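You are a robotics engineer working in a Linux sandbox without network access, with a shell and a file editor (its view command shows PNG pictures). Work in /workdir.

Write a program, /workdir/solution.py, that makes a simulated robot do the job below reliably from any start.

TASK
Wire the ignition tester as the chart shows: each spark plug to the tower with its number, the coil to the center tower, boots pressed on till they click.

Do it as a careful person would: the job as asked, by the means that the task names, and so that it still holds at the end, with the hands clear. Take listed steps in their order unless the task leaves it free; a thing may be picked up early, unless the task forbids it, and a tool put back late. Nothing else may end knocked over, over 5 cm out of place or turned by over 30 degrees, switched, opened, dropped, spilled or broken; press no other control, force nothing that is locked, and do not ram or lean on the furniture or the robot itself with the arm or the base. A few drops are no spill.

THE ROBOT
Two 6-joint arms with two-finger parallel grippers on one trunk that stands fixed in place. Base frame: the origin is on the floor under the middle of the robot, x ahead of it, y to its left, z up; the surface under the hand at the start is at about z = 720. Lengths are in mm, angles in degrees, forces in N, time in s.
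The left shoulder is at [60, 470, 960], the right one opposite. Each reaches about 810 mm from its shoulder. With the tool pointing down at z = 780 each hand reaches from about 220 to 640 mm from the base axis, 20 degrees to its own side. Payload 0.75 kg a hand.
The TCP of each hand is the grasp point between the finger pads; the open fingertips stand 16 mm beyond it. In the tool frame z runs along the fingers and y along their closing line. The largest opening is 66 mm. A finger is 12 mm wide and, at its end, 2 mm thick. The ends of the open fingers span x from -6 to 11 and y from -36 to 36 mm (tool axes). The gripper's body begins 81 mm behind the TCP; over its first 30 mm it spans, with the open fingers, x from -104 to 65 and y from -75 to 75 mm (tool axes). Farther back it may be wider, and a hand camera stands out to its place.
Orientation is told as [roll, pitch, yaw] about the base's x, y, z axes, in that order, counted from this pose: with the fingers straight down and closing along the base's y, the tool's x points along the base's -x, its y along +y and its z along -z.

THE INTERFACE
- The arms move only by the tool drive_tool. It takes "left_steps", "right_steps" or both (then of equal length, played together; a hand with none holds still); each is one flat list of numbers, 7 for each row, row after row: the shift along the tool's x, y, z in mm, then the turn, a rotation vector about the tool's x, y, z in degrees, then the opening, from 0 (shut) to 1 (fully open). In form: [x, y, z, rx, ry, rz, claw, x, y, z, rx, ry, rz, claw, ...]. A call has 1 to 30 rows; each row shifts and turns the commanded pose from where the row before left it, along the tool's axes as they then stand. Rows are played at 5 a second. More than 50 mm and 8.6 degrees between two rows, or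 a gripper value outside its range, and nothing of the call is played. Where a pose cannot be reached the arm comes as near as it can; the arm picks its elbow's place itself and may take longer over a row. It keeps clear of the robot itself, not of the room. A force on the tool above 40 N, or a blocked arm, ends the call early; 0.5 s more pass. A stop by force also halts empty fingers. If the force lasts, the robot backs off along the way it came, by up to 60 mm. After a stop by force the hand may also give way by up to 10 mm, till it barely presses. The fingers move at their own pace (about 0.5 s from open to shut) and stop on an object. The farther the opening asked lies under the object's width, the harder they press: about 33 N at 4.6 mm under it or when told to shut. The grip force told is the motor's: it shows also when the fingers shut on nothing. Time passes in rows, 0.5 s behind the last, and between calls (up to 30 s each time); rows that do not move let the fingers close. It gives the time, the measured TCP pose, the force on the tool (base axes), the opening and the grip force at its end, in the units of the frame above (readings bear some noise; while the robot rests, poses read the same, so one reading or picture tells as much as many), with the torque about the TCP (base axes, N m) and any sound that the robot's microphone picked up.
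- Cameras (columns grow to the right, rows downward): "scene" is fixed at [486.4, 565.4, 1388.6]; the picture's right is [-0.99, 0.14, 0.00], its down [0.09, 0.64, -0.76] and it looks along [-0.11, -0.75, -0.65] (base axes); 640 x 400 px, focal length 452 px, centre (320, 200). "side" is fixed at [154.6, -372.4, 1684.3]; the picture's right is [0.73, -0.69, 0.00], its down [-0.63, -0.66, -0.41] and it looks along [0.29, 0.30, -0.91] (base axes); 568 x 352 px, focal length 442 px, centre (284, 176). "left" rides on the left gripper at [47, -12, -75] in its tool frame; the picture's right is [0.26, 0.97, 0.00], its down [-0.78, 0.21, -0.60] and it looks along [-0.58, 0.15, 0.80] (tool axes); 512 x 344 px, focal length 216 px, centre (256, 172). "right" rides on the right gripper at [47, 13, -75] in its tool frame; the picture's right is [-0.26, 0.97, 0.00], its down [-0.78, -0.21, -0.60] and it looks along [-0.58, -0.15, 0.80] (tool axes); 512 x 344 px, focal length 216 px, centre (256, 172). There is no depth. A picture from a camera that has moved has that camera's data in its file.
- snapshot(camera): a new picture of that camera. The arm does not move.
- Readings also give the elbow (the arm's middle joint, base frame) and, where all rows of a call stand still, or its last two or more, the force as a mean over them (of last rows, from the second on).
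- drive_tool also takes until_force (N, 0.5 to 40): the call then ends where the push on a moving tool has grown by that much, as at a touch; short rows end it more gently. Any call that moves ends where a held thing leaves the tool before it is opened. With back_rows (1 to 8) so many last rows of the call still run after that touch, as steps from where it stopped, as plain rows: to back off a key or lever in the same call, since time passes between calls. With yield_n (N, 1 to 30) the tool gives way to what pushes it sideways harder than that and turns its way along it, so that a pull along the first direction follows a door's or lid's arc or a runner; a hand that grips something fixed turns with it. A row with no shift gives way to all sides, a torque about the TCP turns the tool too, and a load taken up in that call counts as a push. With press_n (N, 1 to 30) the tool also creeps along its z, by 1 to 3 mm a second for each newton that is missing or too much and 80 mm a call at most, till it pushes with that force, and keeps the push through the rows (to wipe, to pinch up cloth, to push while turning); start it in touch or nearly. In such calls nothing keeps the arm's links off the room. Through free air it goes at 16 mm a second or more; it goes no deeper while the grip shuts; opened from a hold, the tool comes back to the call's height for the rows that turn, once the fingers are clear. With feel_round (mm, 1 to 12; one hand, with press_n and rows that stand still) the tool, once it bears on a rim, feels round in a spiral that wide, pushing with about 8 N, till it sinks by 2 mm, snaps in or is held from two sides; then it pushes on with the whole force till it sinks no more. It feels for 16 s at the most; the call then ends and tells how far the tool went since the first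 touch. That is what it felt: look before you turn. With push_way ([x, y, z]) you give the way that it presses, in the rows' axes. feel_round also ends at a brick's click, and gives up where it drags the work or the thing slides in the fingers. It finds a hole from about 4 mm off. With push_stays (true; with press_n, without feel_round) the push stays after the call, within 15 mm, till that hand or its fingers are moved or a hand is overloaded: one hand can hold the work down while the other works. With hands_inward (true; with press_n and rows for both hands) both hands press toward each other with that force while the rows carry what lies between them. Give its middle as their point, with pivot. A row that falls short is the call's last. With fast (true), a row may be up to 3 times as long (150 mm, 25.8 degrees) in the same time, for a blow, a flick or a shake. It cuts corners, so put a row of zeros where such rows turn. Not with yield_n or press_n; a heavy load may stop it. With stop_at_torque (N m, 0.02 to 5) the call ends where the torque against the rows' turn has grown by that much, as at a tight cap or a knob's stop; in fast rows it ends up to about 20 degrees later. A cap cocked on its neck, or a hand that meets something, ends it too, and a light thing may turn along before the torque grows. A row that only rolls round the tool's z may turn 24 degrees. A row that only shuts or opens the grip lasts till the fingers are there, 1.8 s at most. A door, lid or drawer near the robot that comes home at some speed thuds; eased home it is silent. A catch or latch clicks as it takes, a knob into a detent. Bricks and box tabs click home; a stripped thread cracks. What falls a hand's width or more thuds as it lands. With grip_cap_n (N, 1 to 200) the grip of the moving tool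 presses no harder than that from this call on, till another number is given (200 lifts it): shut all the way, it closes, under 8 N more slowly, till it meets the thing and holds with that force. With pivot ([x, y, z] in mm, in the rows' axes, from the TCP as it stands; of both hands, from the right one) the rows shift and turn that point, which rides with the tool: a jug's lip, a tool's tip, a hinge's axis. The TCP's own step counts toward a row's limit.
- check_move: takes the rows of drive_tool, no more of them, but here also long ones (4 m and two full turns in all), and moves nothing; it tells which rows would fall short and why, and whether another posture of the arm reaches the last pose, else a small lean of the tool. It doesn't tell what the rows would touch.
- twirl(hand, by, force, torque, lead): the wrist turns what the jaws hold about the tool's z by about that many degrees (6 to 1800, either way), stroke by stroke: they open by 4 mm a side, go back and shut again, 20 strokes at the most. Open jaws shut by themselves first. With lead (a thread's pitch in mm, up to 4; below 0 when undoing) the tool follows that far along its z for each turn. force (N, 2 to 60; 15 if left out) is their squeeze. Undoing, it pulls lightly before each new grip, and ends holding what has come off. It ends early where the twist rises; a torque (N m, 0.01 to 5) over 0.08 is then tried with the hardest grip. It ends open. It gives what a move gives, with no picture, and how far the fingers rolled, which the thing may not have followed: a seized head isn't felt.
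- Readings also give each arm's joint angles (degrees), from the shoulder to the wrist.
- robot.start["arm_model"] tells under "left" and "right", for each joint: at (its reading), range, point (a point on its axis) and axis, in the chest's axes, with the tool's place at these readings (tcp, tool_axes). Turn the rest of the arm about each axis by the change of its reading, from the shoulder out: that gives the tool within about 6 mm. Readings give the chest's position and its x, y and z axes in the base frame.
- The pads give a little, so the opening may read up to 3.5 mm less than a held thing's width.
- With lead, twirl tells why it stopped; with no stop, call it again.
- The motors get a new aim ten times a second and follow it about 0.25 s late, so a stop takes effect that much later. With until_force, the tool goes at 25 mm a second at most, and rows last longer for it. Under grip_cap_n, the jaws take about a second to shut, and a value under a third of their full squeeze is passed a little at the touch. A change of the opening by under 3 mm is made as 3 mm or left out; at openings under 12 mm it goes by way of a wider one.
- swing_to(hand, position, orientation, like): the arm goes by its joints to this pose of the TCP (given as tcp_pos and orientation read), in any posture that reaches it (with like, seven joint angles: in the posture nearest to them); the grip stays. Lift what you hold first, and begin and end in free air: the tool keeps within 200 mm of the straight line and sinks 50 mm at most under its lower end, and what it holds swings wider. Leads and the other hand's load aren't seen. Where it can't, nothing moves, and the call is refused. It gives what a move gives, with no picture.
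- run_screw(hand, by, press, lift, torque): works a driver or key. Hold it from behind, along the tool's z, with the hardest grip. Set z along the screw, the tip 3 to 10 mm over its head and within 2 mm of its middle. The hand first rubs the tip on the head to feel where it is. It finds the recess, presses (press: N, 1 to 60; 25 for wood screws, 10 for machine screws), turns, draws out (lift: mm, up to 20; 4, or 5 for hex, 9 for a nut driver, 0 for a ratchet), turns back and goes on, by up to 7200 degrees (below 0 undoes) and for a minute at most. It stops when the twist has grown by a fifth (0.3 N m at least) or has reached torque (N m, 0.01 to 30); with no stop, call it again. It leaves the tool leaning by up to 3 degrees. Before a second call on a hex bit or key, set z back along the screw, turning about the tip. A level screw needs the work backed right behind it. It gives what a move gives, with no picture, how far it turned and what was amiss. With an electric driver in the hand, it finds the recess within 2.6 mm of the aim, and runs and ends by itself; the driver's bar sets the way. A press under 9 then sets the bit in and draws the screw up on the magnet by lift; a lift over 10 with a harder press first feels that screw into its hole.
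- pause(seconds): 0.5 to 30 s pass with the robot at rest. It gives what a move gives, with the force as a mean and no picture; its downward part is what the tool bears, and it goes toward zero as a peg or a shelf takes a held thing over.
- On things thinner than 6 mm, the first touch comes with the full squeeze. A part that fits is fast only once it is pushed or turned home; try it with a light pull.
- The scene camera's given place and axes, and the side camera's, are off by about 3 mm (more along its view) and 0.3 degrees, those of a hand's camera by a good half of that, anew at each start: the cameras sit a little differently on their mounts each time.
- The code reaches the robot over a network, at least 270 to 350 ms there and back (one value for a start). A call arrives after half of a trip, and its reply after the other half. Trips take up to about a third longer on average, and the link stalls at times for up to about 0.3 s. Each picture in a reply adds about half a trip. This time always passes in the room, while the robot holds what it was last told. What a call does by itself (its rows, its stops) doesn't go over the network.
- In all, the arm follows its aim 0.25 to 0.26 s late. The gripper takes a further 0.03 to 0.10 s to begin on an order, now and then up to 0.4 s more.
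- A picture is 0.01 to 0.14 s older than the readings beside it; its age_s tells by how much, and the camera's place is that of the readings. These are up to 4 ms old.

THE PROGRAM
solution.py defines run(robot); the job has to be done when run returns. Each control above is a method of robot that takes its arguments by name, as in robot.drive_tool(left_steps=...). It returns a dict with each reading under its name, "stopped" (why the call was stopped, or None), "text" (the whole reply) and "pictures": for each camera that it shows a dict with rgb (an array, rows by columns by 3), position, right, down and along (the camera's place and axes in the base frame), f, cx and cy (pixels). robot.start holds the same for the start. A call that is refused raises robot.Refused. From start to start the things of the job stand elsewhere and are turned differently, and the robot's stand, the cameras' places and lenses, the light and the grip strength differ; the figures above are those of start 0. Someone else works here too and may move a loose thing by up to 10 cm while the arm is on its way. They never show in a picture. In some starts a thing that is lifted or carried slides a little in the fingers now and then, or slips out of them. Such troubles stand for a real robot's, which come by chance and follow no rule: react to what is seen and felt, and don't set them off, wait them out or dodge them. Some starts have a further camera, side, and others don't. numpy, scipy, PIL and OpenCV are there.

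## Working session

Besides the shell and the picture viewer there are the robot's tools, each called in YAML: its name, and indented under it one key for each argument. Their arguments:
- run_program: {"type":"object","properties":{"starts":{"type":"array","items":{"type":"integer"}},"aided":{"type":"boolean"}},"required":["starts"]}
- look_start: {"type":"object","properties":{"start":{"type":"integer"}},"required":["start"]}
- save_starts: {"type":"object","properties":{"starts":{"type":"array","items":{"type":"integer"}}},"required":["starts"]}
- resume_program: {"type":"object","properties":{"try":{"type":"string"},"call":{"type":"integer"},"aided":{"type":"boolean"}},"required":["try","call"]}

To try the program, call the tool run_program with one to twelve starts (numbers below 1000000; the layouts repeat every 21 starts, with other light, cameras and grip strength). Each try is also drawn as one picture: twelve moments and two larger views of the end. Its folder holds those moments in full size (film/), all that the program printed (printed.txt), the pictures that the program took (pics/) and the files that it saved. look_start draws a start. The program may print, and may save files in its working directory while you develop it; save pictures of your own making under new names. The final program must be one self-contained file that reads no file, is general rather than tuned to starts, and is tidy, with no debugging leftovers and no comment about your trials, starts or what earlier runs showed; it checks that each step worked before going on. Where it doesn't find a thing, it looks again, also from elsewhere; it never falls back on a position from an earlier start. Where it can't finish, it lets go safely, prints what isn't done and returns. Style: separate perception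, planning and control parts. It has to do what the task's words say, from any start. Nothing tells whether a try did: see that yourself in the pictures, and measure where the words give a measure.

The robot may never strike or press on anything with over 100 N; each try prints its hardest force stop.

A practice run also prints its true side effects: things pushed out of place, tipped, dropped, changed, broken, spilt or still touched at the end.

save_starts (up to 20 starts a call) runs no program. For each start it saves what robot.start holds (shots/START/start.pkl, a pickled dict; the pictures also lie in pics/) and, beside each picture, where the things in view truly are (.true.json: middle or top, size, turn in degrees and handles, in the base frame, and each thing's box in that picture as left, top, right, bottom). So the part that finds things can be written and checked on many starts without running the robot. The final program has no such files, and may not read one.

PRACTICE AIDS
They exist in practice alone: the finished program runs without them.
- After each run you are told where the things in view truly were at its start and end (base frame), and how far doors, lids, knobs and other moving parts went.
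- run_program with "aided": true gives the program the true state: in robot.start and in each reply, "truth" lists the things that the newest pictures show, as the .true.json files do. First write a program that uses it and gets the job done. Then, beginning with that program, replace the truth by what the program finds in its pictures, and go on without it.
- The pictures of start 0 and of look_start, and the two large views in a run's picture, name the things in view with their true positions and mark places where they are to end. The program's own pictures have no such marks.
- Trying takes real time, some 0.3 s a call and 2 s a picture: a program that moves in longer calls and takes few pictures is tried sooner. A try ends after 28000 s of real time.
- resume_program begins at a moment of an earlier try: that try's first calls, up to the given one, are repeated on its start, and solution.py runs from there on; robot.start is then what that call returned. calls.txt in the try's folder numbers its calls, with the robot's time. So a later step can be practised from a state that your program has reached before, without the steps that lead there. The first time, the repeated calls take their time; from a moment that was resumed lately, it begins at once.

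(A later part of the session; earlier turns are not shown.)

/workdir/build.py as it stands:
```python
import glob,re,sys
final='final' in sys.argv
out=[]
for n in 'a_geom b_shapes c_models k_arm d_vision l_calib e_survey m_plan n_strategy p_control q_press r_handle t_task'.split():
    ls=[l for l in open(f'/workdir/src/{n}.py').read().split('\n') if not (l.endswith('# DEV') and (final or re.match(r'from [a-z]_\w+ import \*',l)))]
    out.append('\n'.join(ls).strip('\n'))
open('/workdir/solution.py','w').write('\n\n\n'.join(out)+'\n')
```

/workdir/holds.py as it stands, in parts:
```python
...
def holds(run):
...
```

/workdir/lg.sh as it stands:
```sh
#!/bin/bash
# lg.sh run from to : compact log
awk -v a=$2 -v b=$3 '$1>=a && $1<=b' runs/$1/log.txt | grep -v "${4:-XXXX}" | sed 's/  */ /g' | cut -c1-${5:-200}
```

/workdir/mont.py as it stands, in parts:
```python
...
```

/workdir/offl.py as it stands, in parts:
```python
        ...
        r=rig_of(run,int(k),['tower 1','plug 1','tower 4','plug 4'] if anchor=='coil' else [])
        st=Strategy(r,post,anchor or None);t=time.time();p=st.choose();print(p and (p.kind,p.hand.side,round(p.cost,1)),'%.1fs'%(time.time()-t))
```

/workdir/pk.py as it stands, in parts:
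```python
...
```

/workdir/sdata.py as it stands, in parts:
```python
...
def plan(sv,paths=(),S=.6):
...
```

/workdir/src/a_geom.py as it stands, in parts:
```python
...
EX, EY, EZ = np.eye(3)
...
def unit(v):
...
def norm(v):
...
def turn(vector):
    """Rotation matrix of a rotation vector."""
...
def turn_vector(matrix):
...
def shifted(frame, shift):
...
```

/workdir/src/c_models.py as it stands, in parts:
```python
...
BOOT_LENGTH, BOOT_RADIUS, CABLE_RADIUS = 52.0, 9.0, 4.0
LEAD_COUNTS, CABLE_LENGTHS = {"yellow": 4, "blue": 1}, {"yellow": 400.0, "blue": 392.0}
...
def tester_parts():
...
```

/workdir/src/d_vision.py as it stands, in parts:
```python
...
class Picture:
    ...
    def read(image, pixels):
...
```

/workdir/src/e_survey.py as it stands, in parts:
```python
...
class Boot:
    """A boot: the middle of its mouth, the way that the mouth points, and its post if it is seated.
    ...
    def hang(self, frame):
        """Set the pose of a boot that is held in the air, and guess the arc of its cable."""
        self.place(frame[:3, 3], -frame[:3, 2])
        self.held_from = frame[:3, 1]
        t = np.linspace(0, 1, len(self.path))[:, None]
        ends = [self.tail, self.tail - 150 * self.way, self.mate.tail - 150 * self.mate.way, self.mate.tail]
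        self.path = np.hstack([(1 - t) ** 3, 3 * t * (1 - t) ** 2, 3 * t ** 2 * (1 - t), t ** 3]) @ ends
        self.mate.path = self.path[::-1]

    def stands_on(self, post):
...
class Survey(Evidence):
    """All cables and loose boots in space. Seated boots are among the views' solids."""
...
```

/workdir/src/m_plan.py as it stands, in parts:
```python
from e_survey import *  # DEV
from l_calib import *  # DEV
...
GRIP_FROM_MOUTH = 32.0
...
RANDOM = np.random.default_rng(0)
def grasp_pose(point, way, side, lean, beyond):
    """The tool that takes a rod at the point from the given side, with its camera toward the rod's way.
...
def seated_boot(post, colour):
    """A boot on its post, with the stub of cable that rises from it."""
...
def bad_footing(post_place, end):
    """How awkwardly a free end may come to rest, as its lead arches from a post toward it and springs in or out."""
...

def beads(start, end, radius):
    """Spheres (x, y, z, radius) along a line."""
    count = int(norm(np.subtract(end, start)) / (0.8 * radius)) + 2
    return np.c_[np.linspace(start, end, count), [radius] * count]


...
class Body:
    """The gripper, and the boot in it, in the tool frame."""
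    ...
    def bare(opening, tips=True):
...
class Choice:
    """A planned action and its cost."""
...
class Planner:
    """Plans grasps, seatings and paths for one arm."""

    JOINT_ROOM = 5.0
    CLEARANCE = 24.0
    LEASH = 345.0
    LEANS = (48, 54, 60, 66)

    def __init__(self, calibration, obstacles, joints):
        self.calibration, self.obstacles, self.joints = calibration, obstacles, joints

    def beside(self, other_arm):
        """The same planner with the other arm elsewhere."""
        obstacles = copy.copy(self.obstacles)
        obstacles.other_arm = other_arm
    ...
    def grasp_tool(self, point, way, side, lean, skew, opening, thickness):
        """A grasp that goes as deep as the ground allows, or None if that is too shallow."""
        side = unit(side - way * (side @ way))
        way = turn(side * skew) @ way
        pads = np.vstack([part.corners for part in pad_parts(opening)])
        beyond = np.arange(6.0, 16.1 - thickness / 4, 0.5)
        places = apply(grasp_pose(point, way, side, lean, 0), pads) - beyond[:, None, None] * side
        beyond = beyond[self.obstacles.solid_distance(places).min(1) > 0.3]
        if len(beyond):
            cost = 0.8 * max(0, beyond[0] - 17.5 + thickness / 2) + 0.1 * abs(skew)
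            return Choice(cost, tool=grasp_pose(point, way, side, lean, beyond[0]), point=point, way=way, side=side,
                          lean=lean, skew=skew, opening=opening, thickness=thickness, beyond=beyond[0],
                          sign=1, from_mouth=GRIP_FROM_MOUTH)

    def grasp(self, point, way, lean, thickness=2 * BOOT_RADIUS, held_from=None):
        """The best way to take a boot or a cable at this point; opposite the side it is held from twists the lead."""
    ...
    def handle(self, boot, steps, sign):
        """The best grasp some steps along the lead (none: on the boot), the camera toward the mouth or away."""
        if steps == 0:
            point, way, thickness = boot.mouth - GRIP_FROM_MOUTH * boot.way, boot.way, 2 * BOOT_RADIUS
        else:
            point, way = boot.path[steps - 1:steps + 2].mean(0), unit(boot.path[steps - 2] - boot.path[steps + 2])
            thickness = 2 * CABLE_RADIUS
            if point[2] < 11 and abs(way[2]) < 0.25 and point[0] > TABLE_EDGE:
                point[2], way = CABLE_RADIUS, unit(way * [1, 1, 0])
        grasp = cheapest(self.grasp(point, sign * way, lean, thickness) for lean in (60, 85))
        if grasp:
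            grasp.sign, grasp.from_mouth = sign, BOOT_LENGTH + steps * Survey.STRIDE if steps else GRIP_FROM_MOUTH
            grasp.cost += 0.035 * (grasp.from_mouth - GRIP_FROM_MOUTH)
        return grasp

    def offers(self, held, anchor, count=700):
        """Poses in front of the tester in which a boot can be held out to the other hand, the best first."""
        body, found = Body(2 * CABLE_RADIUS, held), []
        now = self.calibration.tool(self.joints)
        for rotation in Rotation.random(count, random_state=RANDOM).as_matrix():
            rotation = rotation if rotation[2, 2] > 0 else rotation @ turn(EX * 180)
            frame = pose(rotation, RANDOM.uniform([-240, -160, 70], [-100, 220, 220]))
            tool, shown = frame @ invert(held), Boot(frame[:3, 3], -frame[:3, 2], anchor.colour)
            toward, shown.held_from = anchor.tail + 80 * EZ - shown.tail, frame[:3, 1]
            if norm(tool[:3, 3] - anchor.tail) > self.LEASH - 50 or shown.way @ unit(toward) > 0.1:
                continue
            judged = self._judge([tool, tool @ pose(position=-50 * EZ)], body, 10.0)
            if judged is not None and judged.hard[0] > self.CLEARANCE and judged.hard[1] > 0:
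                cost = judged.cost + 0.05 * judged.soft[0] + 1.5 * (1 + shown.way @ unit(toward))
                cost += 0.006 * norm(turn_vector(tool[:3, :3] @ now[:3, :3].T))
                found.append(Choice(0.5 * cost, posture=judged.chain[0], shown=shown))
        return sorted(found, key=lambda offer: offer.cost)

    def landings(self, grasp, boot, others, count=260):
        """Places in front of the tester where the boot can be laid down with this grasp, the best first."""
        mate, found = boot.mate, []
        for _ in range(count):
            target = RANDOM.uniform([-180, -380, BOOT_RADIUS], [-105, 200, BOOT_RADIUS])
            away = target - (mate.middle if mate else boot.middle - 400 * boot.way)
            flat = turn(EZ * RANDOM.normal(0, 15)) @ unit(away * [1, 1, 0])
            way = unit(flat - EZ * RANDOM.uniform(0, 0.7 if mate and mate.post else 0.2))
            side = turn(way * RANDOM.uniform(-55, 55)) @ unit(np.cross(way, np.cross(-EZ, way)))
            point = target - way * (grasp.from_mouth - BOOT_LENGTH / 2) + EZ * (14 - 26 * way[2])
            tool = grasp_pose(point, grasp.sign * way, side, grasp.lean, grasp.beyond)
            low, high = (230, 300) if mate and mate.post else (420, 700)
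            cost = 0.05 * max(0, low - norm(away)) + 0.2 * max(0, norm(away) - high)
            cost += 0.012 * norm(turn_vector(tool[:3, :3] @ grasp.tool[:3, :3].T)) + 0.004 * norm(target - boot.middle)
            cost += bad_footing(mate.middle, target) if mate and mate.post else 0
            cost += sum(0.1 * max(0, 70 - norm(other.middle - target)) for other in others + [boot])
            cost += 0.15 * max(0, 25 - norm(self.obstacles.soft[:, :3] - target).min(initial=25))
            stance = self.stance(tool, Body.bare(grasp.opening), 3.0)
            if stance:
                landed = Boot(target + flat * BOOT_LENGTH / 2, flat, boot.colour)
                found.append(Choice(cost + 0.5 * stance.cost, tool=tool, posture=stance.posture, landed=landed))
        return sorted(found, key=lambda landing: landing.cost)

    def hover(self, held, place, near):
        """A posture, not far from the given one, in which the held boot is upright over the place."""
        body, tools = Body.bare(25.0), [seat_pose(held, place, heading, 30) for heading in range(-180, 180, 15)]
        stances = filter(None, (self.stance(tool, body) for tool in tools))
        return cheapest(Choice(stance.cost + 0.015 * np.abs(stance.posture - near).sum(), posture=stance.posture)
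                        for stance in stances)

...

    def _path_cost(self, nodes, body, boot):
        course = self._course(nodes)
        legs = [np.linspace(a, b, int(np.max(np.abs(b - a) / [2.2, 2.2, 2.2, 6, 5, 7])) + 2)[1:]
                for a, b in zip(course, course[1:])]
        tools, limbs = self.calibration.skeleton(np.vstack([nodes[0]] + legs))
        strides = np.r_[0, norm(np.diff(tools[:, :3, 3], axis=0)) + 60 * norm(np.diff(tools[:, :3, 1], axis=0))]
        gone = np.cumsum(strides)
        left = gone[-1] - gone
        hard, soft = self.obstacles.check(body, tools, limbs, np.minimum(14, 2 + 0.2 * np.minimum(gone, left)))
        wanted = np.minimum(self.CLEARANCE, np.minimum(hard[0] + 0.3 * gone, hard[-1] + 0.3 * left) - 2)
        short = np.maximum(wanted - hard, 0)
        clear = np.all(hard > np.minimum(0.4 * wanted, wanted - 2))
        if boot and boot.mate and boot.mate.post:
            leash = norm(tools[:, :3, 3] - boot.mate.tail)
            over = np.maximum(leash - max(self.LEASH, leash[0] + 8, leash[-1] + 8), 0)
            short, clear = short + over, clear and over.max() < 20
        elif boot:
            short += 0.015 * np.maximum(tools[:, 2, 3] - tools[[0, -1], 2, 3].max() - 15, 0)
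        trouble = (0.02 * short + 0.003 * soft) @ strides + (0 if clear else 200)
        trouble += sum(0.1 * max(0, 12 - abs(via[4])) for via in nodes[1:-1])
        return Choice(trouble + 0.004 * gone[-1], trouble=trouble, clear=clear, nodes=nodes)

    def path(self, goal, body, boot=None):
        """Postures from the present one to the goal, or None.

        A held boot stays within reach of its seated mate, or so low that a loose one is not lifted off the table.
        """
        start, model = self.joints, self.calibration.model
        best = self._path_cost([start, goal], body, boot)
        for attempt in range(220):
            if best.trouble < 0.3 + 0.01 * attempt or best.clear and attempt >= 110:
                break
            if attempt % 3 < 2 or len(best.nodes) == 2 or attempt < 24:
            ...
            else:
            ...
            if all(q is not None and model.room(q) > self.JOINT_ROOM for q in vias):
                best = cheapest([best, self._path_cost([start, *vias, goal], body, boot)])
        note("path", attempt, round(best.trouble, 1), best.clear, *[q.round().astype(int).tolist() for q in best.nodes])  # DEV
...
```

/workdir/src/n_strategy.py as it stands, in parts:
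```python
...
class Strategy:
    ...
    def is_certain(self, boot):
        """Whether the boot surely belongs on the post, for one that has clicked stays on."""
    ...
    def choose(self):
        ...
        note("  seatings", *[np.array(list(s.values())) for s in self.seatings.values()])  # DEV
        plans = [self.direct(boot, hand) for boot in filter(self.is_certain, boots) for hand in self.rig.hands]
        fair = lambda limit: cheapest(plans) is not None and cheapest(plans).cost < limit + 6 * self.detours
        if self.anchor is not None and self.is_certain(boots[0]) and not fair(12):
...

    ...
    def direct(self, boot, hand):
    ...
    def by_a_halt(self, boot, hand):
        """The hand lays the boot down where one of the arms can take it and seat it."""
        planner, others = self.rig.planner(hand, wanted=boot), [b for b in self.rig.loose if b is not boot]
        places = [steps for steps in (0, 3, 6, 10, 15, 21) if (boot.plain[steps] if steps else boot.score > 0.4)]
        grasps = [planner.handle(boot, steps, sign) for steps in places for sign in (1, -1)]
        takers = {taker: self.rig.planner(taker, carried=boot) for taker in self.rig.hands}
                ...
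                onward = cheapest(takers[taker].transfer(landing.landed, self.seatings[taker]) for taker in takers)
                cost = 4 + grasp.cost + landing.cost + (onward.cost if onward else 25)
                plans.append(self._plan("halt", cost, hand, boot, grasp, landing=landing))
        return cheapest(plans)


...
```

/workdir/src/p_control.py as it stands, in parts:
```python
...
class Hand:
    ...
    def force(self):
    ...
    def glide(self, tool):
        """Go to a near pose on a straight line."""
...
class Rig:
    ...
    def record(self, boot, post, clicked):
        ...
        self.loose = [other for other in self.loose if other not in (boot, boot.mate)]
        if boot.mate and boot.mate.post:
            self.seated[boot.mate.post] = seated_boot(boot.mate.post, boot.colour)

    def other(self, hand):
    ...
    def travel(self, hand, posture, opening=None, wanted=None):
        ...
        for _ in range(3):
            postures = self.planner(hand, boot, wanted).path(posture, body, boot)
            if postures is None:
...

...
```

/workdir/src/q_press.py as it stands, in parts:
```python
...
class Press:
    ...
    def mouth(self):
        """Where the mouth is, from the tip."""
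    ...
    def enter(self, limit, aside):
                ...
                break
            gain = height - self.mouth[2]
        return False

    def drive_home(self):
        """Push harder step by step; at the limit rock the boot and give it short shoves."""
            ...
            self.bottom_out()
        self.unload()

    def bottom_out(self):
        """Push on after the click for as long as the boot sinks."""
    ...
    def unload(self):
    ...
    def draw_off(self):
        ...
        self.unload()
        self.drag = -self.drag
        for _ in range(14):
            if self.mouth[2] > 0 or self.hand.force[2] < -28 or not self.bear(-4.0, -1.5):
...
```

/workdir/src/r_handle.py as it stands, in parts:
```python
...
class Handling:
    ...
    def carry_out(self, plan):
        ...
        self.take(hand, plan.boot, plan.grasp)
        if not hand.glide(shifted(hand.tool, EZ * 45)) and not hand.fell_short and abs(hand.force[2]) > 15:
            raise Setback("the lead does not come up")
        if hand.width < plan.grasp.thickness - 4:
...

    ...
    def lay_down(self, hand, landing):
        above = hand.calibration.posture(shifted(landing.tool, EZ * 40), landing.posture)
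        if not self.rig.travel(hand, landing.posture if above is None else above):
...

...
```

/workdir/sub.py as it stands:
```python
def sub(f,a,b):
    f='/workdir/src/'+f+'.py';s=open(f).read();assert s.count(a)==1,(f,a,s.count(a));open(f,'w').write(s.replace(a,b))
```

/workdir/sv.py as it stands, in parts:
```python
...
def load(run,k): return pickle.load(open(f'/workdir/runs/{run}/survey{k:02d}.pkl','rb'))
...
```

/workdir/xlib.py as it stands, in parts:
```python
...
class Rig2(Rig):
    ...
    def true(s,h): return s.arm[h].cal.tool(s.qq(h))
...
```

```bash
cd /workdir && cat > dist.py <<'EOF'
import json,glob,numpy as np,sys
def boots(s):
    B={}
    for f in glob.glob(f'shots/{s}/pics/*.true.json'):
        for t in json.load(open(f))['things']:
            if t['name']=='lead boot': B[tuple(t['centre'])]=t
    c=[t for t in B.values() if t['centre'][2]>850][0]
    a=np.radians(c['yaw']+90);R=np.array([[np.cos(a),np.sin(a)],[-np.sin(a),np.cos(a)]])
    return np.array(sorted([*(R@(np.array(k[:2])-c['centre'][:2])+[0,150]),k[2]-720] for k,t in B.items() if t is not c))
S=sorted(int(p.split('/')[1]) for p in glob.glob('shots/*'))
for L in range(21):
    ss=[s for s in S if s%21==L];ref=boots(ss[0]);out=[]
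    for s in ss:
        b=boots(s);d=np.linalg.norm(b[:,None]-ref,axis=2).min(1)
        out.append(f"{s}:{d.max():.0f}"+(str(b[d>25].round().astype(int).tolist()).replace(' ','') if d.max()>25 else ''))
    print(L,'x',ref[:,0].min().round(),ref[:,0].max().round(),*out)
EOF
python dist.py
```

```text
0 x -191.0 -13.0 0:0 1008:0 2016:1 3003:0
1 x -194.0 211.0 1:0 1009:0 2017:0 3004:0
2 x -200.0 -78.0 2:0 1010:0 2018:0 3005:0
3 x -197.0 -74.0 3:0 1011:0 2019:0 3006:1
4 x -184.0 -77.0 4:0 1012:0 2020:0 3007:0
5 x -202.0 -75.0 5:0 1013:0 3008:0
6 x -207.0 -76.0 6:0 1014:0 2001:1 3009:0
7 x -202.0 -69.0 7:0 1015:0 2002:0 3010:1
8 x -204.0 -87.0 8:0 1016:0 2003:0 3011:0
9 x -182.0 -89.0 9:0 1017:0 2004:0 3012:0
10 x -177.0 -63.0 10:0 1018:1 2005:0 3013:0
11 x -199.0 -66.0 11:0 1019:0 2006:0 3014:0
12 x -191.0 -82.0 12:0 1020:1 2007:1 3015:0
13 x -245.0 -81.0 13:0 2008:0 3016:0
14 x -200.0 -81.0 14:0 1001:0 2009:0 3017:0
15 x -203.0 -75.0 15:0 1002:1 2010:1 3018:1
16 x -202.0 -76.0 16:0 1003:1 2011:1 3019:1
17 x -192.0 -90.0 17:0 1004:0 2012:0 3020:0
18 x -183.0 -78.0 18:0 1005:1 2013:0
19 x -184.0 -77.0 19:0 1006:0 2014:0 3001:0
20 x -195.0 -68.0 1007:0 2015:0 3002:0
```

```bash
cd /workdir && grep "SETBACK\|plan \|LOOK AGAIN\|detour\|!" runs/024_start106/log.txt | grep -v snap | sed 's/  */ /g' | cut -c1-150; T=$(grep "plan plug 1" runs/024_start106/log.txt | head -1 | awk '{print $1}'); ./lg.sh 024_start106 $T $((T+230)) "look \| pr \| al \|down\|boot [0-9] [ptc]" 170 | grep -v "path 0 0.0"
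```

```text
35 plan plug 3 right [-148. -269. 9.] direct 4.65 [-148.4 -262.9 9. ]
56 detour [-210. -309.5 83. ] 1.67 3.41
56 detour [-180. -309.5 83. ] 1.74 2.34
130 LOOK AGAIN tower 3 1
183 plan tower 3 left [-102. 2. 26.] direct 3.91 [-101.1 1.1 31.7]
248 ! ['stopped in row 3 (left hand): the force on the tool passed its limit at 40 N (the readings are from after the stop); the commanded pose is now
248 SETBACK tower 3 the boot is stuck on the post
287 LOOK AGAIN tower 3 1
334 plan tower 3 right [ 31. 30. 153.] direct 7.94 [ 31.4 29.4 159.4]
429 plan plug 2 right [-187. -338. 13.] direct 4.39 [-186.3 -332.4 13.7]
441 SETBACK plug 2 the boot lies too deep for the fingers
479 plan plug 2 right [-194. -279. 9.] direct 6.91 [-193.5 -272.5 9. ]
502 SETBACK plug 2 the fingers closed to 20 mm
539 plan plug 2 right [-183. -339. 9.] direct 8.3 [-182.6 -332.7 9. ]
560 detour [ 0. -259.5 83. ] 1.05 1.94
560 detour [ 0. -179.5 83. ] 1.05 0
632 plan tower 2 right [-83. 122. 26.] direct 5.7 [-82.7 118.7 30.6]
731 plan center tower left [-113. 256. 9.] direct 7.42 [-106.9 255.4 9. ]
759 SETBACK center tower the way is blocked
808 plan center tower left [-131. 260. 9.] both hands 9.22 [-86. 224.4 11.5]
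965 plan plug 4 right [-195. -278. 9.] direct 3.19 [-195. -271.5 9. ]
984 detour [-150. -359.5 83. ] 1.06 2.11
984 detour [-120. -359.5 83. ] 1.07 1.9
1060 plan tower 4 right [-100. -53. 26.] direct 4.03 [-98.9 -53.8 32. ]
1160 plan plug 1 right [-74. 144. 9.] direct 25.04 [-72.8 138. 9. ]
1185 detour [ 0. -129.5 83. ] 4.0 0
1269 LOOK AGAIN tower 1 1
1307 LOOK AGAIN tower 1 1
1380 LOOK AGAIN tower 1 1
1422 LOOK AGAIN tower 1 1
1460 LOOK AGAIN tower 1 1
1532 LOOK AGAIN tower 1 1
1160 boot 8 y [-74. 144. 9.] [-1.7 9.9 -0. ] 0.92 mate 9 11.11 0.75
1160 boot 9 y [ 212. -165. 9.] [ 9.3 -3.6 -0. ] 0.88 mate 8 11.11 0.75
1160 seatings [1.4 1.3 1.3 1.2] []
1160 option direct right [-74. 144. 9.] 25.04 grasp 8.5 60 32.0 1 32.0 rel 15.24
1160 option halt right [-74. 144. 9.] 30.54 grasp 8.5 60 32.0 1 32.0 rel 15.24
1160 option halt left [-74. 144. 9.] 31.31 grasp 5.75 60 32.0 -1 32.0 rel 15.24
1160 plan plug 1 right [-74. 144. 9.] direct 25.04 [-72.8 138. 9. ]
1171 path 18 0.0 True [21, -18, 109, 0, 89, 21] [28, -16, 94, 3, 96, 43] [53, 39, 78, 13, 30, 134] [50, 59, 55, 17, 31, 135]
1176 closer 0.96 [-1.8 -1.2 1.2] 2.33 1.0
1184 width 16.2
1185 detour [ 0. -129.5 83. ] 4.0 0
1185 path 34 0.0 True [50, 60, 53, 19, 34, 131] [56, 56, 55, 12, 34, 142] [59, 24, 107, -62, 51, 132] [46, 31, 108, -92, 44, 129]
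1192 seating -4 1.1 [ 46.4 30.4 106.9 -91.8 44.3 128.6]
1192 hold [23.4 -0.1 25.4] 60.08 0.97
1195 hold [23.6 -0. 25. ] 60.82 0.97
1218 ! ['heard: snap']
1269 boot 9 y [ 232. -226. 33.] [ 4.4 1.4 -8.9] 0.5 mate 8 8.47 0.89
1269 LOOK AGAIN tower 1 1
1307 boot 9 y [ 234. -226. 34.] [ 4.3 1.5 -8.9] 0.47 mate 8 8.0 0.9
1307 seatings [1.1 1. 1. 1. ] [1. 1.1 1.1 1.2]
1307 LOOK AGAIN tower 1 1
1332 path 1 0.0 True [17, 41, 37, -4, 86, 20] [49, -11, 99, -12, 96, 108] [46, -2, 103, -12, 83, 112]
1380 boot 9 y [ 236. -227. 34.] [ 4.4 1.1 -8.9] 0.34 mate 8 4.85 0.89
1380 seatings [1.1 1. 1. 1. ] [1. 1.1 1.1 1.2]
1380 LOOK AGAIN tower 1 1
```

View /workdir/runs/024_start106/film.png

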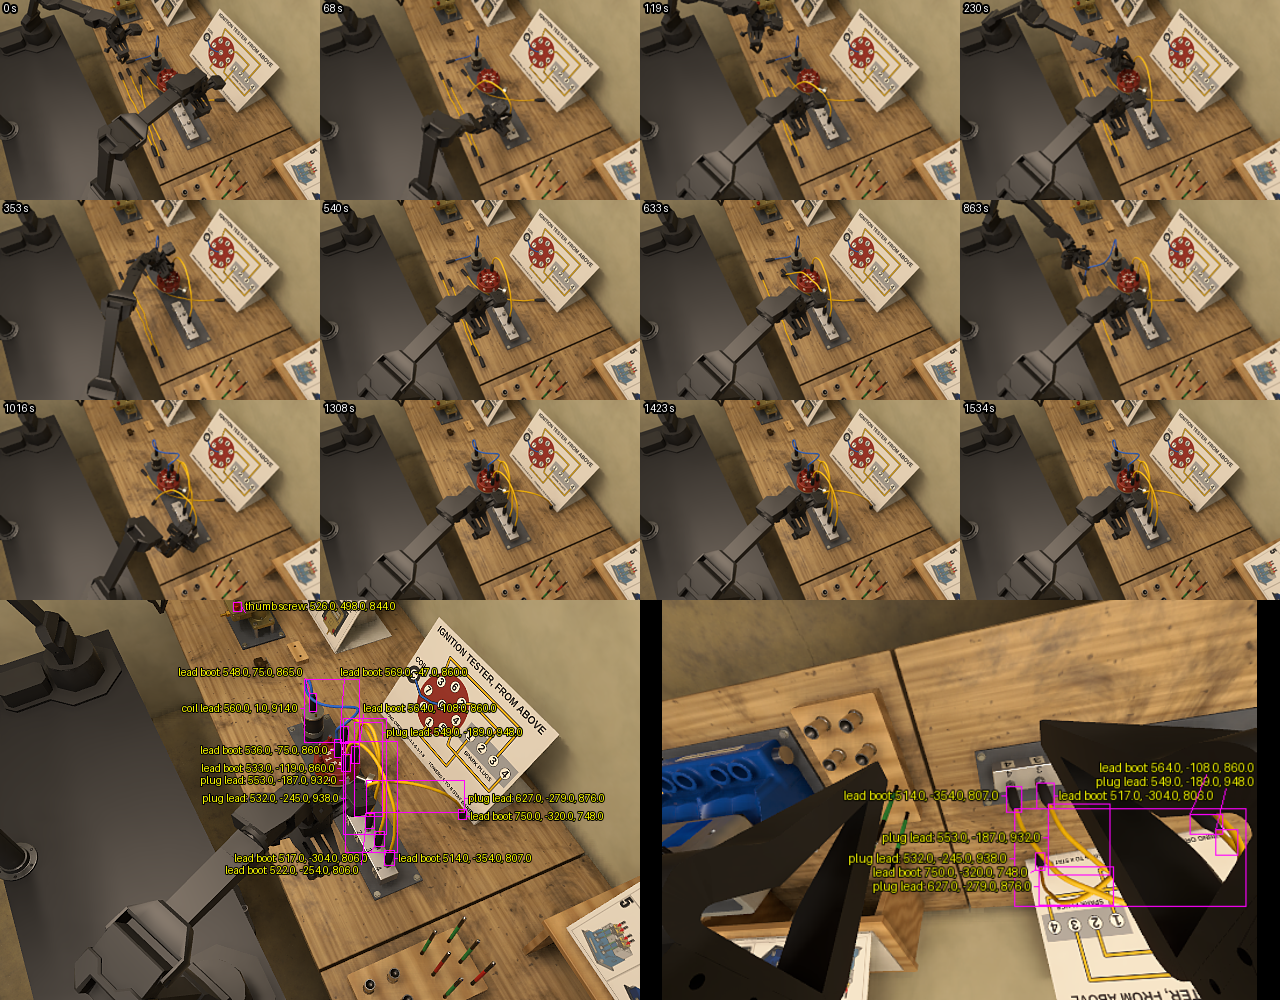

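```bash
cd /workdir && ./lg.sh 024_start106 205 250 "look \|path" 130; echo; ./lg.sh 024_start106 488 503 "look \|path" 130; ./lg.sh 024_start106 728 765 "look \|boot \|down" 170; echo 105; grep -B8 "SETBACK" runs/024_start105/log.txt | grep -v "look\|path" | sed 's/  */ /g'; grep "plan plug 1" runs/024_start105/log.txt;  echo 113; grep -B5 -A3 "passed its" runs/024_start113/log.txt | sed 's/  */ /g' | cut -c1-120
```

```text
205 down [-1.5 -0.3 -0. 0.1 -0.1 -0.5] [-10.6 16.6 5.1]
206 down [-2.1 0.7 -0.4 0.2 0.2 -0.1] [ 7.6 -11.9 -3.4]
208 width 16.5
213 seating -24 2.35 [ 49.2 53.2 47.5 -32. 33.5 40.5]
213 hold [24.1 0.5 23.6] 54.04 0.84
215 al [-3. -4.2 25.4] [0.4 0.3 0.6] [ 2.1 -2.5 4. ]
217 al [-2.7 -1.2 8.1] [-0.3 -0.1 0.3] [-1.9 1.6 3.4]
217 hold [24.3 0.5 23.5] 54.18 0.9
219 al [-0. 0.4 8.8] [-0.2 0.1 0.3] [-2.8 3.5 3. ]
220 al [ 0.8 -1.3 6. ] [0.4 0.3 0.3] [ 1.3 -1.2 2.3]
221 al [-2.7 0.4 -1.8] [-0.4 0. 0.3] [ 6.2 -6.1 2.2]
222 al [-2.4 0.4 -1.9] [-0.1 -0.5 0.1] [-15.4 16.4 1.5]
224 al [ 0.2 -0.1 2.1] [-0.3 -0.1 -0.1] [-14.4 15.7 2. ]
227 pr [ 2.2 -0.7 -3.4] [-0.2 0.2 -0.2] [-0.7 -0.7 8. ] [-2.3 1.4 0. ]
229 pr [ 2.5 -1. -3.5] [ 0.1 0.3 -0.2] [-4.5 3.7 11.8] [-2.1 0.5 -3. ]
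230 pr [ 2.1 -1.3 -4.9] [-0.1 0.5 0.2] [-4.8 4.7 14.8] [-3.9 1.9 -6. ]
232 pr [ 1.8 -1. -9.3] [-0.1 0.3 0.3] [-7.5 7.7 16.9] [-5.9 4. -8.2]
233 pr [ 1.7 -0.9 -9.7] [ 0. -0.5 -0.1] [ 4.6 -6.5 19.6] [-9.4 7.7 -8.2]
235 pr [ 1.7 -0.6 -10. ] [-0.2 -0.1 0. ] [ 3.8 -4.2 16.9] [-10.1 6.8 -5.6]
236 pr [ 1.6 -0.8 -10. ] [-0.1 0.1 0.3] [-9.4 11.7 15.8] [-3.5 0.8 -5.7]
239 pr [ 1.3 -1. -9.8] [-0.2 0.2 0.2] [-3.5 3.6 5.2] [-6.6 5.1 1.5]
241 pr [ 1.3 -0.7 -9.8] [ 0.2 -0. -0.3] [-1.2 0.9 1.5] [-9.1 7.7 3. ]
242 pr [ 0.7 -0.4 -9.7] [-0. -0.1 -0.1] [ 4.6 -3.9 -3.9] [-10.4 8.7 4.5]
244 pr [ 0.7 -0.3 -9.7] [ 0.3 -0.8 -0.5] [ 10.4 -10.6 -6.8] [-8.5 7.1 6. ]
245 pr [ 0.5 -0.6 -9.2] [-0. -0.6 -0.4] [ 19. -19.4 -10.7] [-3.4 1.8 7.5]
247 pr [ 0.8 -0.5 -9. ] [-0.7 -0.1 0.3] [ 6.2 -3.7 -15.9] [ 6.4 -8.3 9. ]
248 ! ['stopped in row 3 (left hand): the force on the tool passed its limit at 40 N (the readings are from after the stop); the c
248 pr [ 0.8 -0.9 -8.8] [-0.9 0. 0.7] [ 18.6 -19.8 -19.2] [0. 0. 0.]
248 SETBACK tower 3 the boot is stuck on the post

491 closer 0.43 [-1.9 1. -0.4] 0.75 1.0
493 down [ 2.6 -0.3 -17.9 0.2 0.2 -0.1] [2.6 3.6 4.7]
495 down [ 2.2 0. -6.2 0.3 -0.3 -0.3] [-4.2 -4.3 5.8]
496 down [ 0.4 0.1 0. -0.1 0.1 0.2] [-6.8 -5.2 10.2]
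496 down [ 0.4 0.1 0. -0.1 0.1 0.2] [-6.8 -5.2 10.2]
502 width 20.5
502 SETBACK plug 2 the fingers closed to 20 mm
731 seatings [1.3 2.5 4.8 9.1] [4. 3.4 5.2 9.4]
731 option direct left [-113. 256. 9.] 7.42 grasp 1.74 60 32.0 1 32.0 rel 0.51
731 plan center tower left [-113. 256. 9.] direct 7.42 [-106.9 255.4 9. ]
738 path 0 0.0 True [20, -19, 110, 1, 89, 20] [29, 61, 50, 15, 96, 25]
741 closer 0.95 [-1.4 1.3 1.2] 0.42 1.0
749 width 16.2
751 path 30 0.3 True [29, 60, 52, 15, 96, 26] [38, 19, 100, -10, 59, 36] [57, 33, 79, -44, 52, 67] [56, 53, 52, -56, 34, 68]
756 seating -20 4.82 [ 55.7 51.9 53. -56.5 33.8 69.5]
756 hold [26.1 0.2 20.4] 54.86 0.5
759 hold [29.9 0.5 10.2] 90.87 0.52
759 SETBACK center tower the way is blocked
759 path 2 0.0 True [57, 47, 61, -60, 34, 74] [60, 33, 71, -46, 53, 68] [40, 39, 68, 8, 91, 40] [29, 59, 52, 16, 97, 26]
105
695 closer 0.85 [-1.4 1. 0.6] 1.18 1.0
698 down [ 3.8 0.4 -18.2 -0.2 0.1 0.1] [-7.6 -5.2 5.3]
699 down [ 1.3 0.9 -5.3 -0.2 0. 0.2] [-7.4 -5.9 5.7]
700 down [-0.2 -0.5 0.9 -0.1 0. 0.4] [-6.9 -4.2 5. ]
700 down [-0.2 -0.5 0.9 -0.1 0. 0.4] [-6.9 -4.2 5. ]
702 width 19.8
702 SETBACK plug 1 the fingers closed to 20 mm
--
751 closer 0.83 [-1.5 0.3 0.6] 1.16 1.0
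753 down [ 0.4 -0.1 -18.1 -0.5 -0. 0.1] [-7.1 -5.1 4.5]
754 down [ 0.5 0.7 -7.6 -0.2 0.1 0.4] [-6.8 -5.6 5.7]
756 down [-1.8 -0.8 -0.3 0.1 0.2 0.2] [-6.5 -5.5 5.5]
757 down [-2.4 -2.3 1.2 -0.4 0.1 -0.4] [ 8.5 7.1 -8.5]
758 width 19.6
758 SETBACK plug 1 the fingers closed to 20 mm
684 plan plug 1 right [ -63. -277.    9.] direct 11.02  [ -63.3 -271.3    9. ]
739 plan plug 1 right [ -63. -277.    9.] direct 15.09  [ -63.3 -270.9    9. ]
797 plan plug 1 right [ -63. -277.    9.] halt 15.11 [-148.4 -285.3    9. ] [ -70.1 -131.4    4. ]
861 plan plug 1 right [-140. -286.    9.] direct 4.18  [-139.3 -280.5    9. ]
113
535 pr [ -1.3 -0.5 -19.2] [-0.4 0.1 0.2] [-2.1 -2.9 27.1] [ -7.9 -2.9 -17.5]
536 pr [ -1.4 -0.7 -19.4] [-0.2 0.1 0.3] [-2. -1. 32.] [ -8.3 -3.9 -21. ]
538 pr [ -1.6 -0.5 -20.3] [-0.2 0.1 0.3] [ 3.7 3.2 35. ] [-11.8 -6.9 -23. ]
539 pr [ -1.7 -0.7 -20.9] [-0.7 0. 0.5] [ 1.2 2.4 34. ] [-12.1 -7.6 -22. ]
541 pr [ -1.4 -0.7 -21.7] [-0.7 -0. 0.6] [-2.5 -2.8 33.8] [ -7.5 -2.4 -22. ]
542 ! ['heard: snap', 'stopped in row 3 (right hand): the force on the tool passed its limit at 40 N (the readings are f
542 shove [ -4.6 -0.2 -30.5] [ 1.4 1.9 -8.1]
544 pr [ -4.6 -0.3 -30.3] [-0.2 -1. 0.3] [ 2.2 -1.1 -4.1] [ 1.6 1.8 -1. ]
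549 path 0 0.0 True [43, 30, 133, 45, -50, -11] [57, 38, 38, 1, 105, 32]
```

```bash
cd /workdir && python prs.py $(cd runs; ls -d 023_* 024_* 018_* 017_*) 2>/dev/null | grep fail | grep -v after | cut -c1-200; grep -h " hold " runs/02[34]_*/log.txt | awk '{print int($NF*10)/10}' | sort | uniq -c | tr '\n' ';'; grep " hold " runs/02[34]_*/log.txt | awk '$NF<0.62' | sed 's/  */ /g'; python pk.py 2 1.3 024_start106:755,758
```

```text
start19 793 tower 1 left n 10 fail z/F: 1/8 1/12 1/14 1/16 2/18 2/16 2/2 3/-1 9/-8 -4/-8 lat [ 12. -17.]
start27 94 plug 3 right n 7 fail z/F: 4/15 4/16 5/16 8/-1 8/-8 6/-15 -5/-13 lat [4. 2.]
start5 248 plug 2 right n 8 fail z/F: 3/14 4/16 4/18 11/-2 11/-10 10/-19 10/-24 -16/-9 lat [3. 2.]
start105 182 tower 3 left n 12 fail z/F: 2/7 3/11 8/13 8/16 8/18 8/15 8/6 8/1 7/-4 7/-7 6/-10 -12/-6 lat [ 11. -14.]
start106 248 tower 3 left n 14 fail z/F: 3/8 4/12 5/15 9/17 10/20 10/17 10/16 10/5 10/2 10/-4 10/-7 9/-11 9/-16 9/-19 lat [ 19. -20.]
     11 0.5;     37 0.6;     70 0.7;    143 0.8;    191 0.9;      1 1;runs/023_start17/log.txt:404 hold [20.2 -0.3 27.7] 49.49 0.53
runs/023_start17/log.txt:582 hold [20.8 -0.2 24.9] 47.77 0.56
runs/023_start27/log.txt:490 hold [21.1 -0. 29.6] 52.34 0.56
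runs/023_start4/log.txt:609 hold [21.5 -0.4 22.7] 49.82 0.59
runs/023_start5/log.txt:821 hold [18.7 0.5 25.5] 47.95 0.5
runs/023_start5/log.txt:823 hold [18.7 1. 25.4] 48.43 0.6
runs/023_start5/log.txt:826 hold [18.6 0.7 25.7] 48.06 0.59
runs/024_start106/log.txt:756 hold [26.1 0.2 20.4] 54.86 0.5
runs/024_start106/log.txt:759 hold [29.9 0.5 10.2] 90.87 0.52
runs/024_start108/log.txt:424 hold [24.8 -0.4 26. ] 54.38 0.61
runs/024_start108/log.txt:428 hold [24.7 -0.4 26.4] 53.58 0.61
runs/024_start108/log.txt:855 hold [24.2 -0.1 19.7] 61.78 0.57
runs/024_start111/log.txt:862 hold [20.2 0.5 27.2] 47.14 0.56
runs/024_start114/log.txt:589 hold [19.2 -0.4 25.3] 47.55 0.6
runs/024_start118/log.txt:852 hold [22.1 0.7 24.8] 53.45 0.59
runs/024_start119/log.txt:446 hold [25.6 -0.6 25. ] 57.05 0.61
['/workdir/runs/024_start106/pics/433_left.png', '/workdir/runs/024_start106/pics/435_left.png']
```

View /workdir/v/m.png

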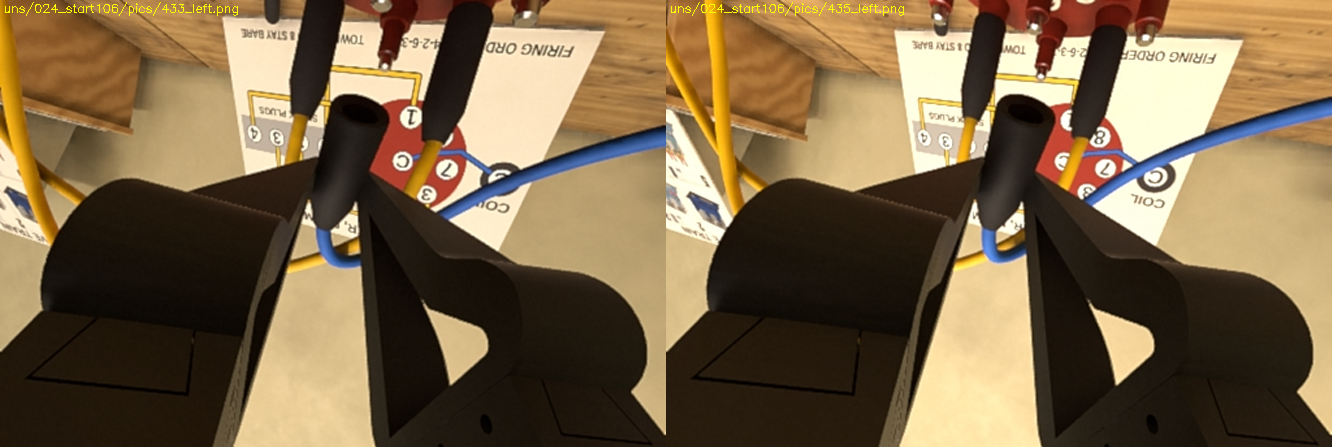

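```bash
cd /workdir && cat > ed6.py <<'EOF'
from sub import sub
sub('e_survey','''        t = np.linspace(0, 1, len(self.path))[:, None]
        ends = [self.tail, self.tail - 150 * self.way, self.mate.tail - 150 * self.mate.way, self.mate.tail]
        self.path = np.hstack([(1 - t) ** 3, 3 * t * (1 - t) ** 2, 3 * t ** 2 * (1 - t), t ** 3]) @ ends
        self.mate.path = self.path[::-1]
''','''        self.path = self.arc_to(self.mate, len(self.path))
        self.mate.path = self.path[::-1]

    def arc_to(self, mate, count):
        """Points on the curve that a cable in the air takes to the other boot."""
        t = np.linspace(0, 1, count)[:, None]
        ends = [self.tail, self.tail - 150 * self.way, mate.tail - 150 * mate.way, mate.tail]
        return np.hstack([(1 - t) ** 3, 3 * t * (1 - t) ** 2, 3 * t ** 2 * (1 - t), t ** 3]) @ ends

    @property
    def is_tethered(self):
        return bool(self.mate and self.mate.post)

    @property
    def gate(self):
        """Where the lead goes in between the tester's parts if its other end lies loose behind them, else None."""
        if self.middle[0] < -30 and self.path[-1][0] > 20 and not self.is_tethered:
            return self.path[np.argmax(self.path[:, 0] > -30)]
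        return None
''')
s=open('src/m_plan.py').read()
a=s.index('    def landings('); b=s.index('    def hover(')
s=s[:a]+'''    def landings(self, grasp, boot, others, count=260):
        """Places in front of the tester where the boot can be laid down with this grasp, the best first."""
        found = []
        for landing in (random_landing(grasp, boot) for _ in range(count)):
            stance, target = self.stance(landing.tool, Body.bare(grasp.opening), 3.0), landing.landed.middle
            if stance:
                landing.cost += 0.5 * stance.cost + 0.004 * norm(target - boot.middle)
                landing.cost += 0.012 * norm(turn_vector(landing.tool[:3, :3] @ grasp.tool[:3, :3].T))
                landing.cost += sum(0.1 * max(0, 70 - norm(other.middle - target)) for other in others + [boot])
                landing.cost += 0.15 * max(0, 25 - norm(self.obstacles.soft[:, :3] - target).min(initial=25))
                landing.posture = stance.posture
                found.append(landing)
        return sorted(found, key=lambda landing: landing.cost)

'''+s[b:]
a=s.index('def beads(')
s=s[:a]+'''def random_landing(grasp, boot):
    """A place for the held boot and the tool's pose for it, costed by how the lead will lie.

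    A tethered lead should arch freely, a loose one lie straight, and a threaded one come all the way out.
    """
    corners, start, spans = [(-180, -380), (-105, 200)], boot.mate.middle if boot.mate else boot.path[-1], (420, 700)
    if boot.is_tethered:
        spans = 230, 300
    elif boot.gate is not None:
        corners, start, spans = [(-200, -400), (-170, 450)], boot.gate, (490, 700)
    target = np.r_[RANDOM.uniform(*corners), BOOT_RADIUS]
    flat = turn(EZ * RANDOM.normal(0, 15)) @ unit((target - start) * [1, 1, 0])
    way, roll = unit(flat - EZ * RANDOM.uniform(0, 0.7 if boot.is_tethered else 0.2)), RANDOM.uniform(-55, 55)
    point = target - way * (grasp.from_mouth - BOOT_LENGTH / 2) + EZ * (14 - 26 * way[2])
    if boot.is_tethered and grasp.steps > 10:
        arc = Boot(target, unit(flat - 1.4 * EZ), boot.colour).arc_to(boot.mate, len(boot.path))
        point, way, roll = arc[grasp.steps], unit(arc[grasp.steps - 1] - arc[grasp.steps + 1]), 3 * roll
    side = turn(way * roll) @ unit(np.cross(way, np.cross(-EZ, way)))
    cost = 0.05 * max(0, spans[0] - norm(target - start)) + 0.2 * max(0, norm(target - start) - spans[1])
    return Choice(cost + bad_footing(start, target) * boot.is_tethered,
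                  tool=grasp_pose(point, grasp.sign * way, side, grasp.lean, grasp.beyond),
                  landed=Boot(target + flat * BOOT_LENGTH / 2, flat, boot.colour))


def leash_of(grasp):
    """How far the hand may go from the seated end of the lead that it holds."""
    return min(345.0, 0.9 * (min(CABLE_LENGTHS.values()) + BOOT_LENGTH - grasp.from_mouth))


def lift_of(grasp, boot):
    """How far a lead is raised to carry it; hardly at all if it is held close to its seated end."""
    return EZ * (5.0 if boot.is_tethered and grasp.steps > 21 else 45.0)


'''+s[a:]
open('src/m_plan.py','w').write(s)
sub('m_plan','sign=1, from_mouth=GRIP_FROM_MOUTH)\n\n    def grasp(','sign=1, steps=0, from_mouth=GRIP_FROM_MOUTH)\n\n    def grasp(')
sub('m_plan','''            grasp.sign, grasp.from_mouth = sign, BOOT_LENGTH + steps * Survey.STRIDE if steps else GRIP_FROM_MOUTH
''','''            grasp.sign, grasp.steps = sign, steps
            grasp.from_mouth = BOOT_LENGTH + steps * Survey.STRIDE if steps else GRIP_FROM_MOUTH
''')
sub('m_plan','    LEASH = 345.0\n','')
sub('m_plan','> self.LEASH - 50 or','> 295 or')
sub('m_plan','def _path_cost(self, nodes, body, boot):','def _path_cost(self, nodes, body, boot, grasp):')
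sub('m_plan','if boot and boot.mate and boot.mate.post:','if boot and boot.is_tethered:')
sub('m_plan','max(self.LEASH, leash[0]','max(leash_of(grasp), leash[0]')
sub('m_plan','def path(self, goal, body, boot=None):','def path(self, goal, body, boot, grasp):')
sub('m_plan','self._path_cost([start, goal], body, boot)','self._path_cost([start, goal], body, boot, grasp)')
sub('m_plan','self._path_cost([start, *vias, goal], body, boot)','self._path_cost([start, *vias, goal], body, boot, grasp)')
sub('p_control','.path(posture, body, boot)','.path(posture, body, boot, hand.grasp)')
sub('p_control','if boot.mate and boot.mate.post:','if boot.is_tethered:')
sub('n_strategy','''        plans = [self.direct(boot, hand) for boot in filter(self.is_certain, boots) for hand in self.rig.hands]
''','''        ready = [boot for boot in boots if self.is_certain(boot) and boot.gate is None]
        plans = [self.direct(boot, hand) for boot in ready for hand in self.rig.hands]
''')
sub('n_strategy','''        places = [steps for steps in (0, 3, 6, 10, 15, 21) if (boot.plain[steps] if steps else boot.score > 0.4)]
''','''        places = [0] * bool(boot.score > 0.4) + [steps for steps in (3, 6, 10, 15, 21, 27, 32, 37) if boot.plain[steps]]
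''')
sub('n_strategy','''                cost = 4 + grasp.cost + landing.cost + (onward.cost if onward else 25)
''','''                cost = 4 + grasp.cost + landing.cost + (onward.cost if onward else 25) * (boot.gate is None)
''')
sub('n_strategy','''"""The hand lays the boot down where one of the arms can take it and seat it."""''','''"""The hand lays the boot down where one of the arms can take it and seat it, or pulls a threaded lead out."""''')
sub('r_handle','''        if not hand.glide(shifted(hand.tool, EZ * 45)) and not hand.fell_short and abs(hand.force[2]) > 15:
''','''        lifted = hand.glide(shifted(hand.tool, lift_of(plan.grasp, plan.boot)))
        if not lifted and not hand.fell_short and abs(hand.force[2]) > 15:
''')
sub('r_handle','shifted(landing.tool, EZ * 40)','shifted(landing.tool, lift_of(hand.grasp, hand.boot))')
# entering
sub('q_press','''            gain = height - self.mouth[2]
        return False
''','''            gain = height - self.mouth[2]
        self.unload()
        return self.clicked or self.hand.width > 12 and self.mouth[2] < 3 - self.ENTERED and not self.astray
''')
sub('q_press','''        self.unload()
        self.drag = -self.drag
''','''        self.drag = -self.drag
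''')
EOF
python ed6.py; python build.py; export OMP_NUM_THREADS=1 OPENBLAS_NUM_THREADS=1; ls runs/024_start106/*.pkl | tail -8; sed -i "s/print(p and (p.kind,p.hand.side,round(p.cost,1))/print(p and (p.kind,p.hand.side,round(p.cost,1),p.grasp.point,hasattr(p,'landing') and (p.landing.landed.middle,p.landing.tool[:3,3],p.landing.cost))/" offl.py; timeout 550 python offl.py "024_start106:14:plug 1:" "024_start106:16:tower 1:plug 1" 2>&1 | tail -20 | cut -c1-200; awk '$2>1125 && $2<1132 || $2>1226 && $2<1234' runs/024_start106/calls.txt | cut -c1-60
```

```text
runs/024_start106/survey13.pkl
runs/024_start106/survey14.pkl
runs/024_start106/survey15.pkl
runs/024_start106/survey16.pkl
runs/024_start106/survey17.pkl
runs/024_start106/survey18.pkl
runs/024_start106/survey19.pkl
runs/024_start106/survey20.pkl
== 024_start106:14:plug 1:
  seatings [1.4 1.3 1.3 1.2] []
  option halt right [-73. 143.   9.] 36.0 grasp 9.02 60 32.0 1 32.0 rel 15.28
  option halt left [-73. 143.   9.] 27.57 grasp 5.83 60 32.0 -1 26.0 rel 15.28
('halt', 'left', np.float64(27.6), array([-72.3, 136.6,   9. ]), (array([-183. ,  445.4,    9. ]), array([-183.1,  438.8,   35.8]), np.float64(2.4662015357168756))) 6.8s
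== 024_start106:16:tower 1:plug 1
  seatings [1.1 1.  1.  1. ] [1.  1.1 1.1 1.2]
  option halt right [ 234. -226.   34.] 22.4 grasp 8.64 85 268.0 1 22.0 rel 5.38
('halt', 'right', np.float64(22.4), array([  91.3, -196.6,  205.1]), (array([-167.9, -349.8,    9. ]), array([ -46.6, -190.4,  190.9]), np.float64(3.230061141001767))) 10.9s
562 1127.1 s drive_tool
563 1127.5 s snapshot
611 1226.8 s drive_tool
612 1231.3 s drive_tool
613 1233.0 s drive_tool
614 1233.4 s snapshot
```

```bash
cd /workdir && python - <<'EOF'
from sub import sub
sub('p_control','''        self.tester = tester_parts()
''','''        if os.path.exists("/workdir/dev_seated.txt") and robot.start["t"] > 5: self.seated.update({p: seated_boot(p, "blue" if "center" in p else "yellow") for p, t in eval(open("/workdir/dev_seated.txt").read()) if t < robot.start["t"]})  # DEV
        self.tester = tester_parts()
''')
open('dev_seated.txt','w').write(str([(p,0) for p in ('plug 3','tower 3','plug 2','tower 2','center tower','plug 4','tower 4')]+[('plug 1',1220)]))
EOF
python build.py
```

```text
(no output)
```

resume_program:
  try: "024_start106"
  call: 562

```text
start 106: the program ran to its end; ended at 1601 s after 224 calls; force stops 1, the hardest at 40 N; side effects: none; picture: runs/028_start106/film.png
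truly, at the start (base frame, mm): plug lead middle [339.0, -113.0, 725.0]; lead boot middle [356.0, 111.0, 729.0], turned -5.0 degrees; lead boot middle [319.0, -336.0, 729.0], turned -6.0 degrees; plug lead middle [386.0, -108.0, 725.0]; lead boot middle [403.0, 115.0, 729.0], turned -5.0 degrees; lead boot middle [367.0, -331.0, 729.0], turned -5.0 degrees; plug lead middle [369.0, -178.0, 728.0]; lead boot middle [432.0, 37.0, 730.0], turned -28.0 degrees; lead boot middle [322.0, -397.0, 729.0], turned -11.0 degrees; plug lead middle [562.0, -120.0, 730.0]; lead boot middle [474.0, 73.0, 729.0], turned -172.0 degrees; lead boot middle [731.0, -255.0, 729.0], turned 61.0 degrees; coil lead middle [563.0, 139.0, 816.0]; lead boot middle [548.0, 75.0, 865.0], turned -95.0 degrees; lead boot middle [442.0, 179.0, 729.0], turned -96.0 degrees; green-banded pushrod middle [477.0, -558.0, 809.0], turned -95.0 degrees
truly, at the end (base frame, mm): plug lead middle [530.0, -245.0, 938.0]; lead boot middle [533.0, -119.0, 860.0], turned 59.0 degrees; lead boot middle [514.0, -354.0, 807.0], turned -138.0 degrees; plug lead middle [551.0, -187.0, 932.0]; lead boot middle [569.0, -47.0, 860.0], turned 72.0 degrees; lead boot middle [517.0, -304.0, 806.0], turned -151.0 degrees; plug lead middle [547.0, -189.0, 948.0]; lead boot middle [564.0, -108.0, 860.0], turned 28.0 degrees; lead boot middle [522.0, -254.0, 806.0], turned -105.0 degrees; plug lead middle [511.0, -148.0, 949.0]; lead boot middle [492.0, -71.0, 860.0], turned -20.0 degrees; lead boot middle [525.0, -205.0, 806.0], turned -105.0 degrees; coil lead middle [560.0, 1.0, 914.0]; lead boot middle [548.0, 75.0, 865.0], turned -95.0 degrees; lead boot middle [536.0, -75.0, 860.0], turned 103.0 degrees; thumb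 screw middle [526.0, 498.0, 844.0], turned -95.0 degrees
Done: all nine boots clicked home.
```

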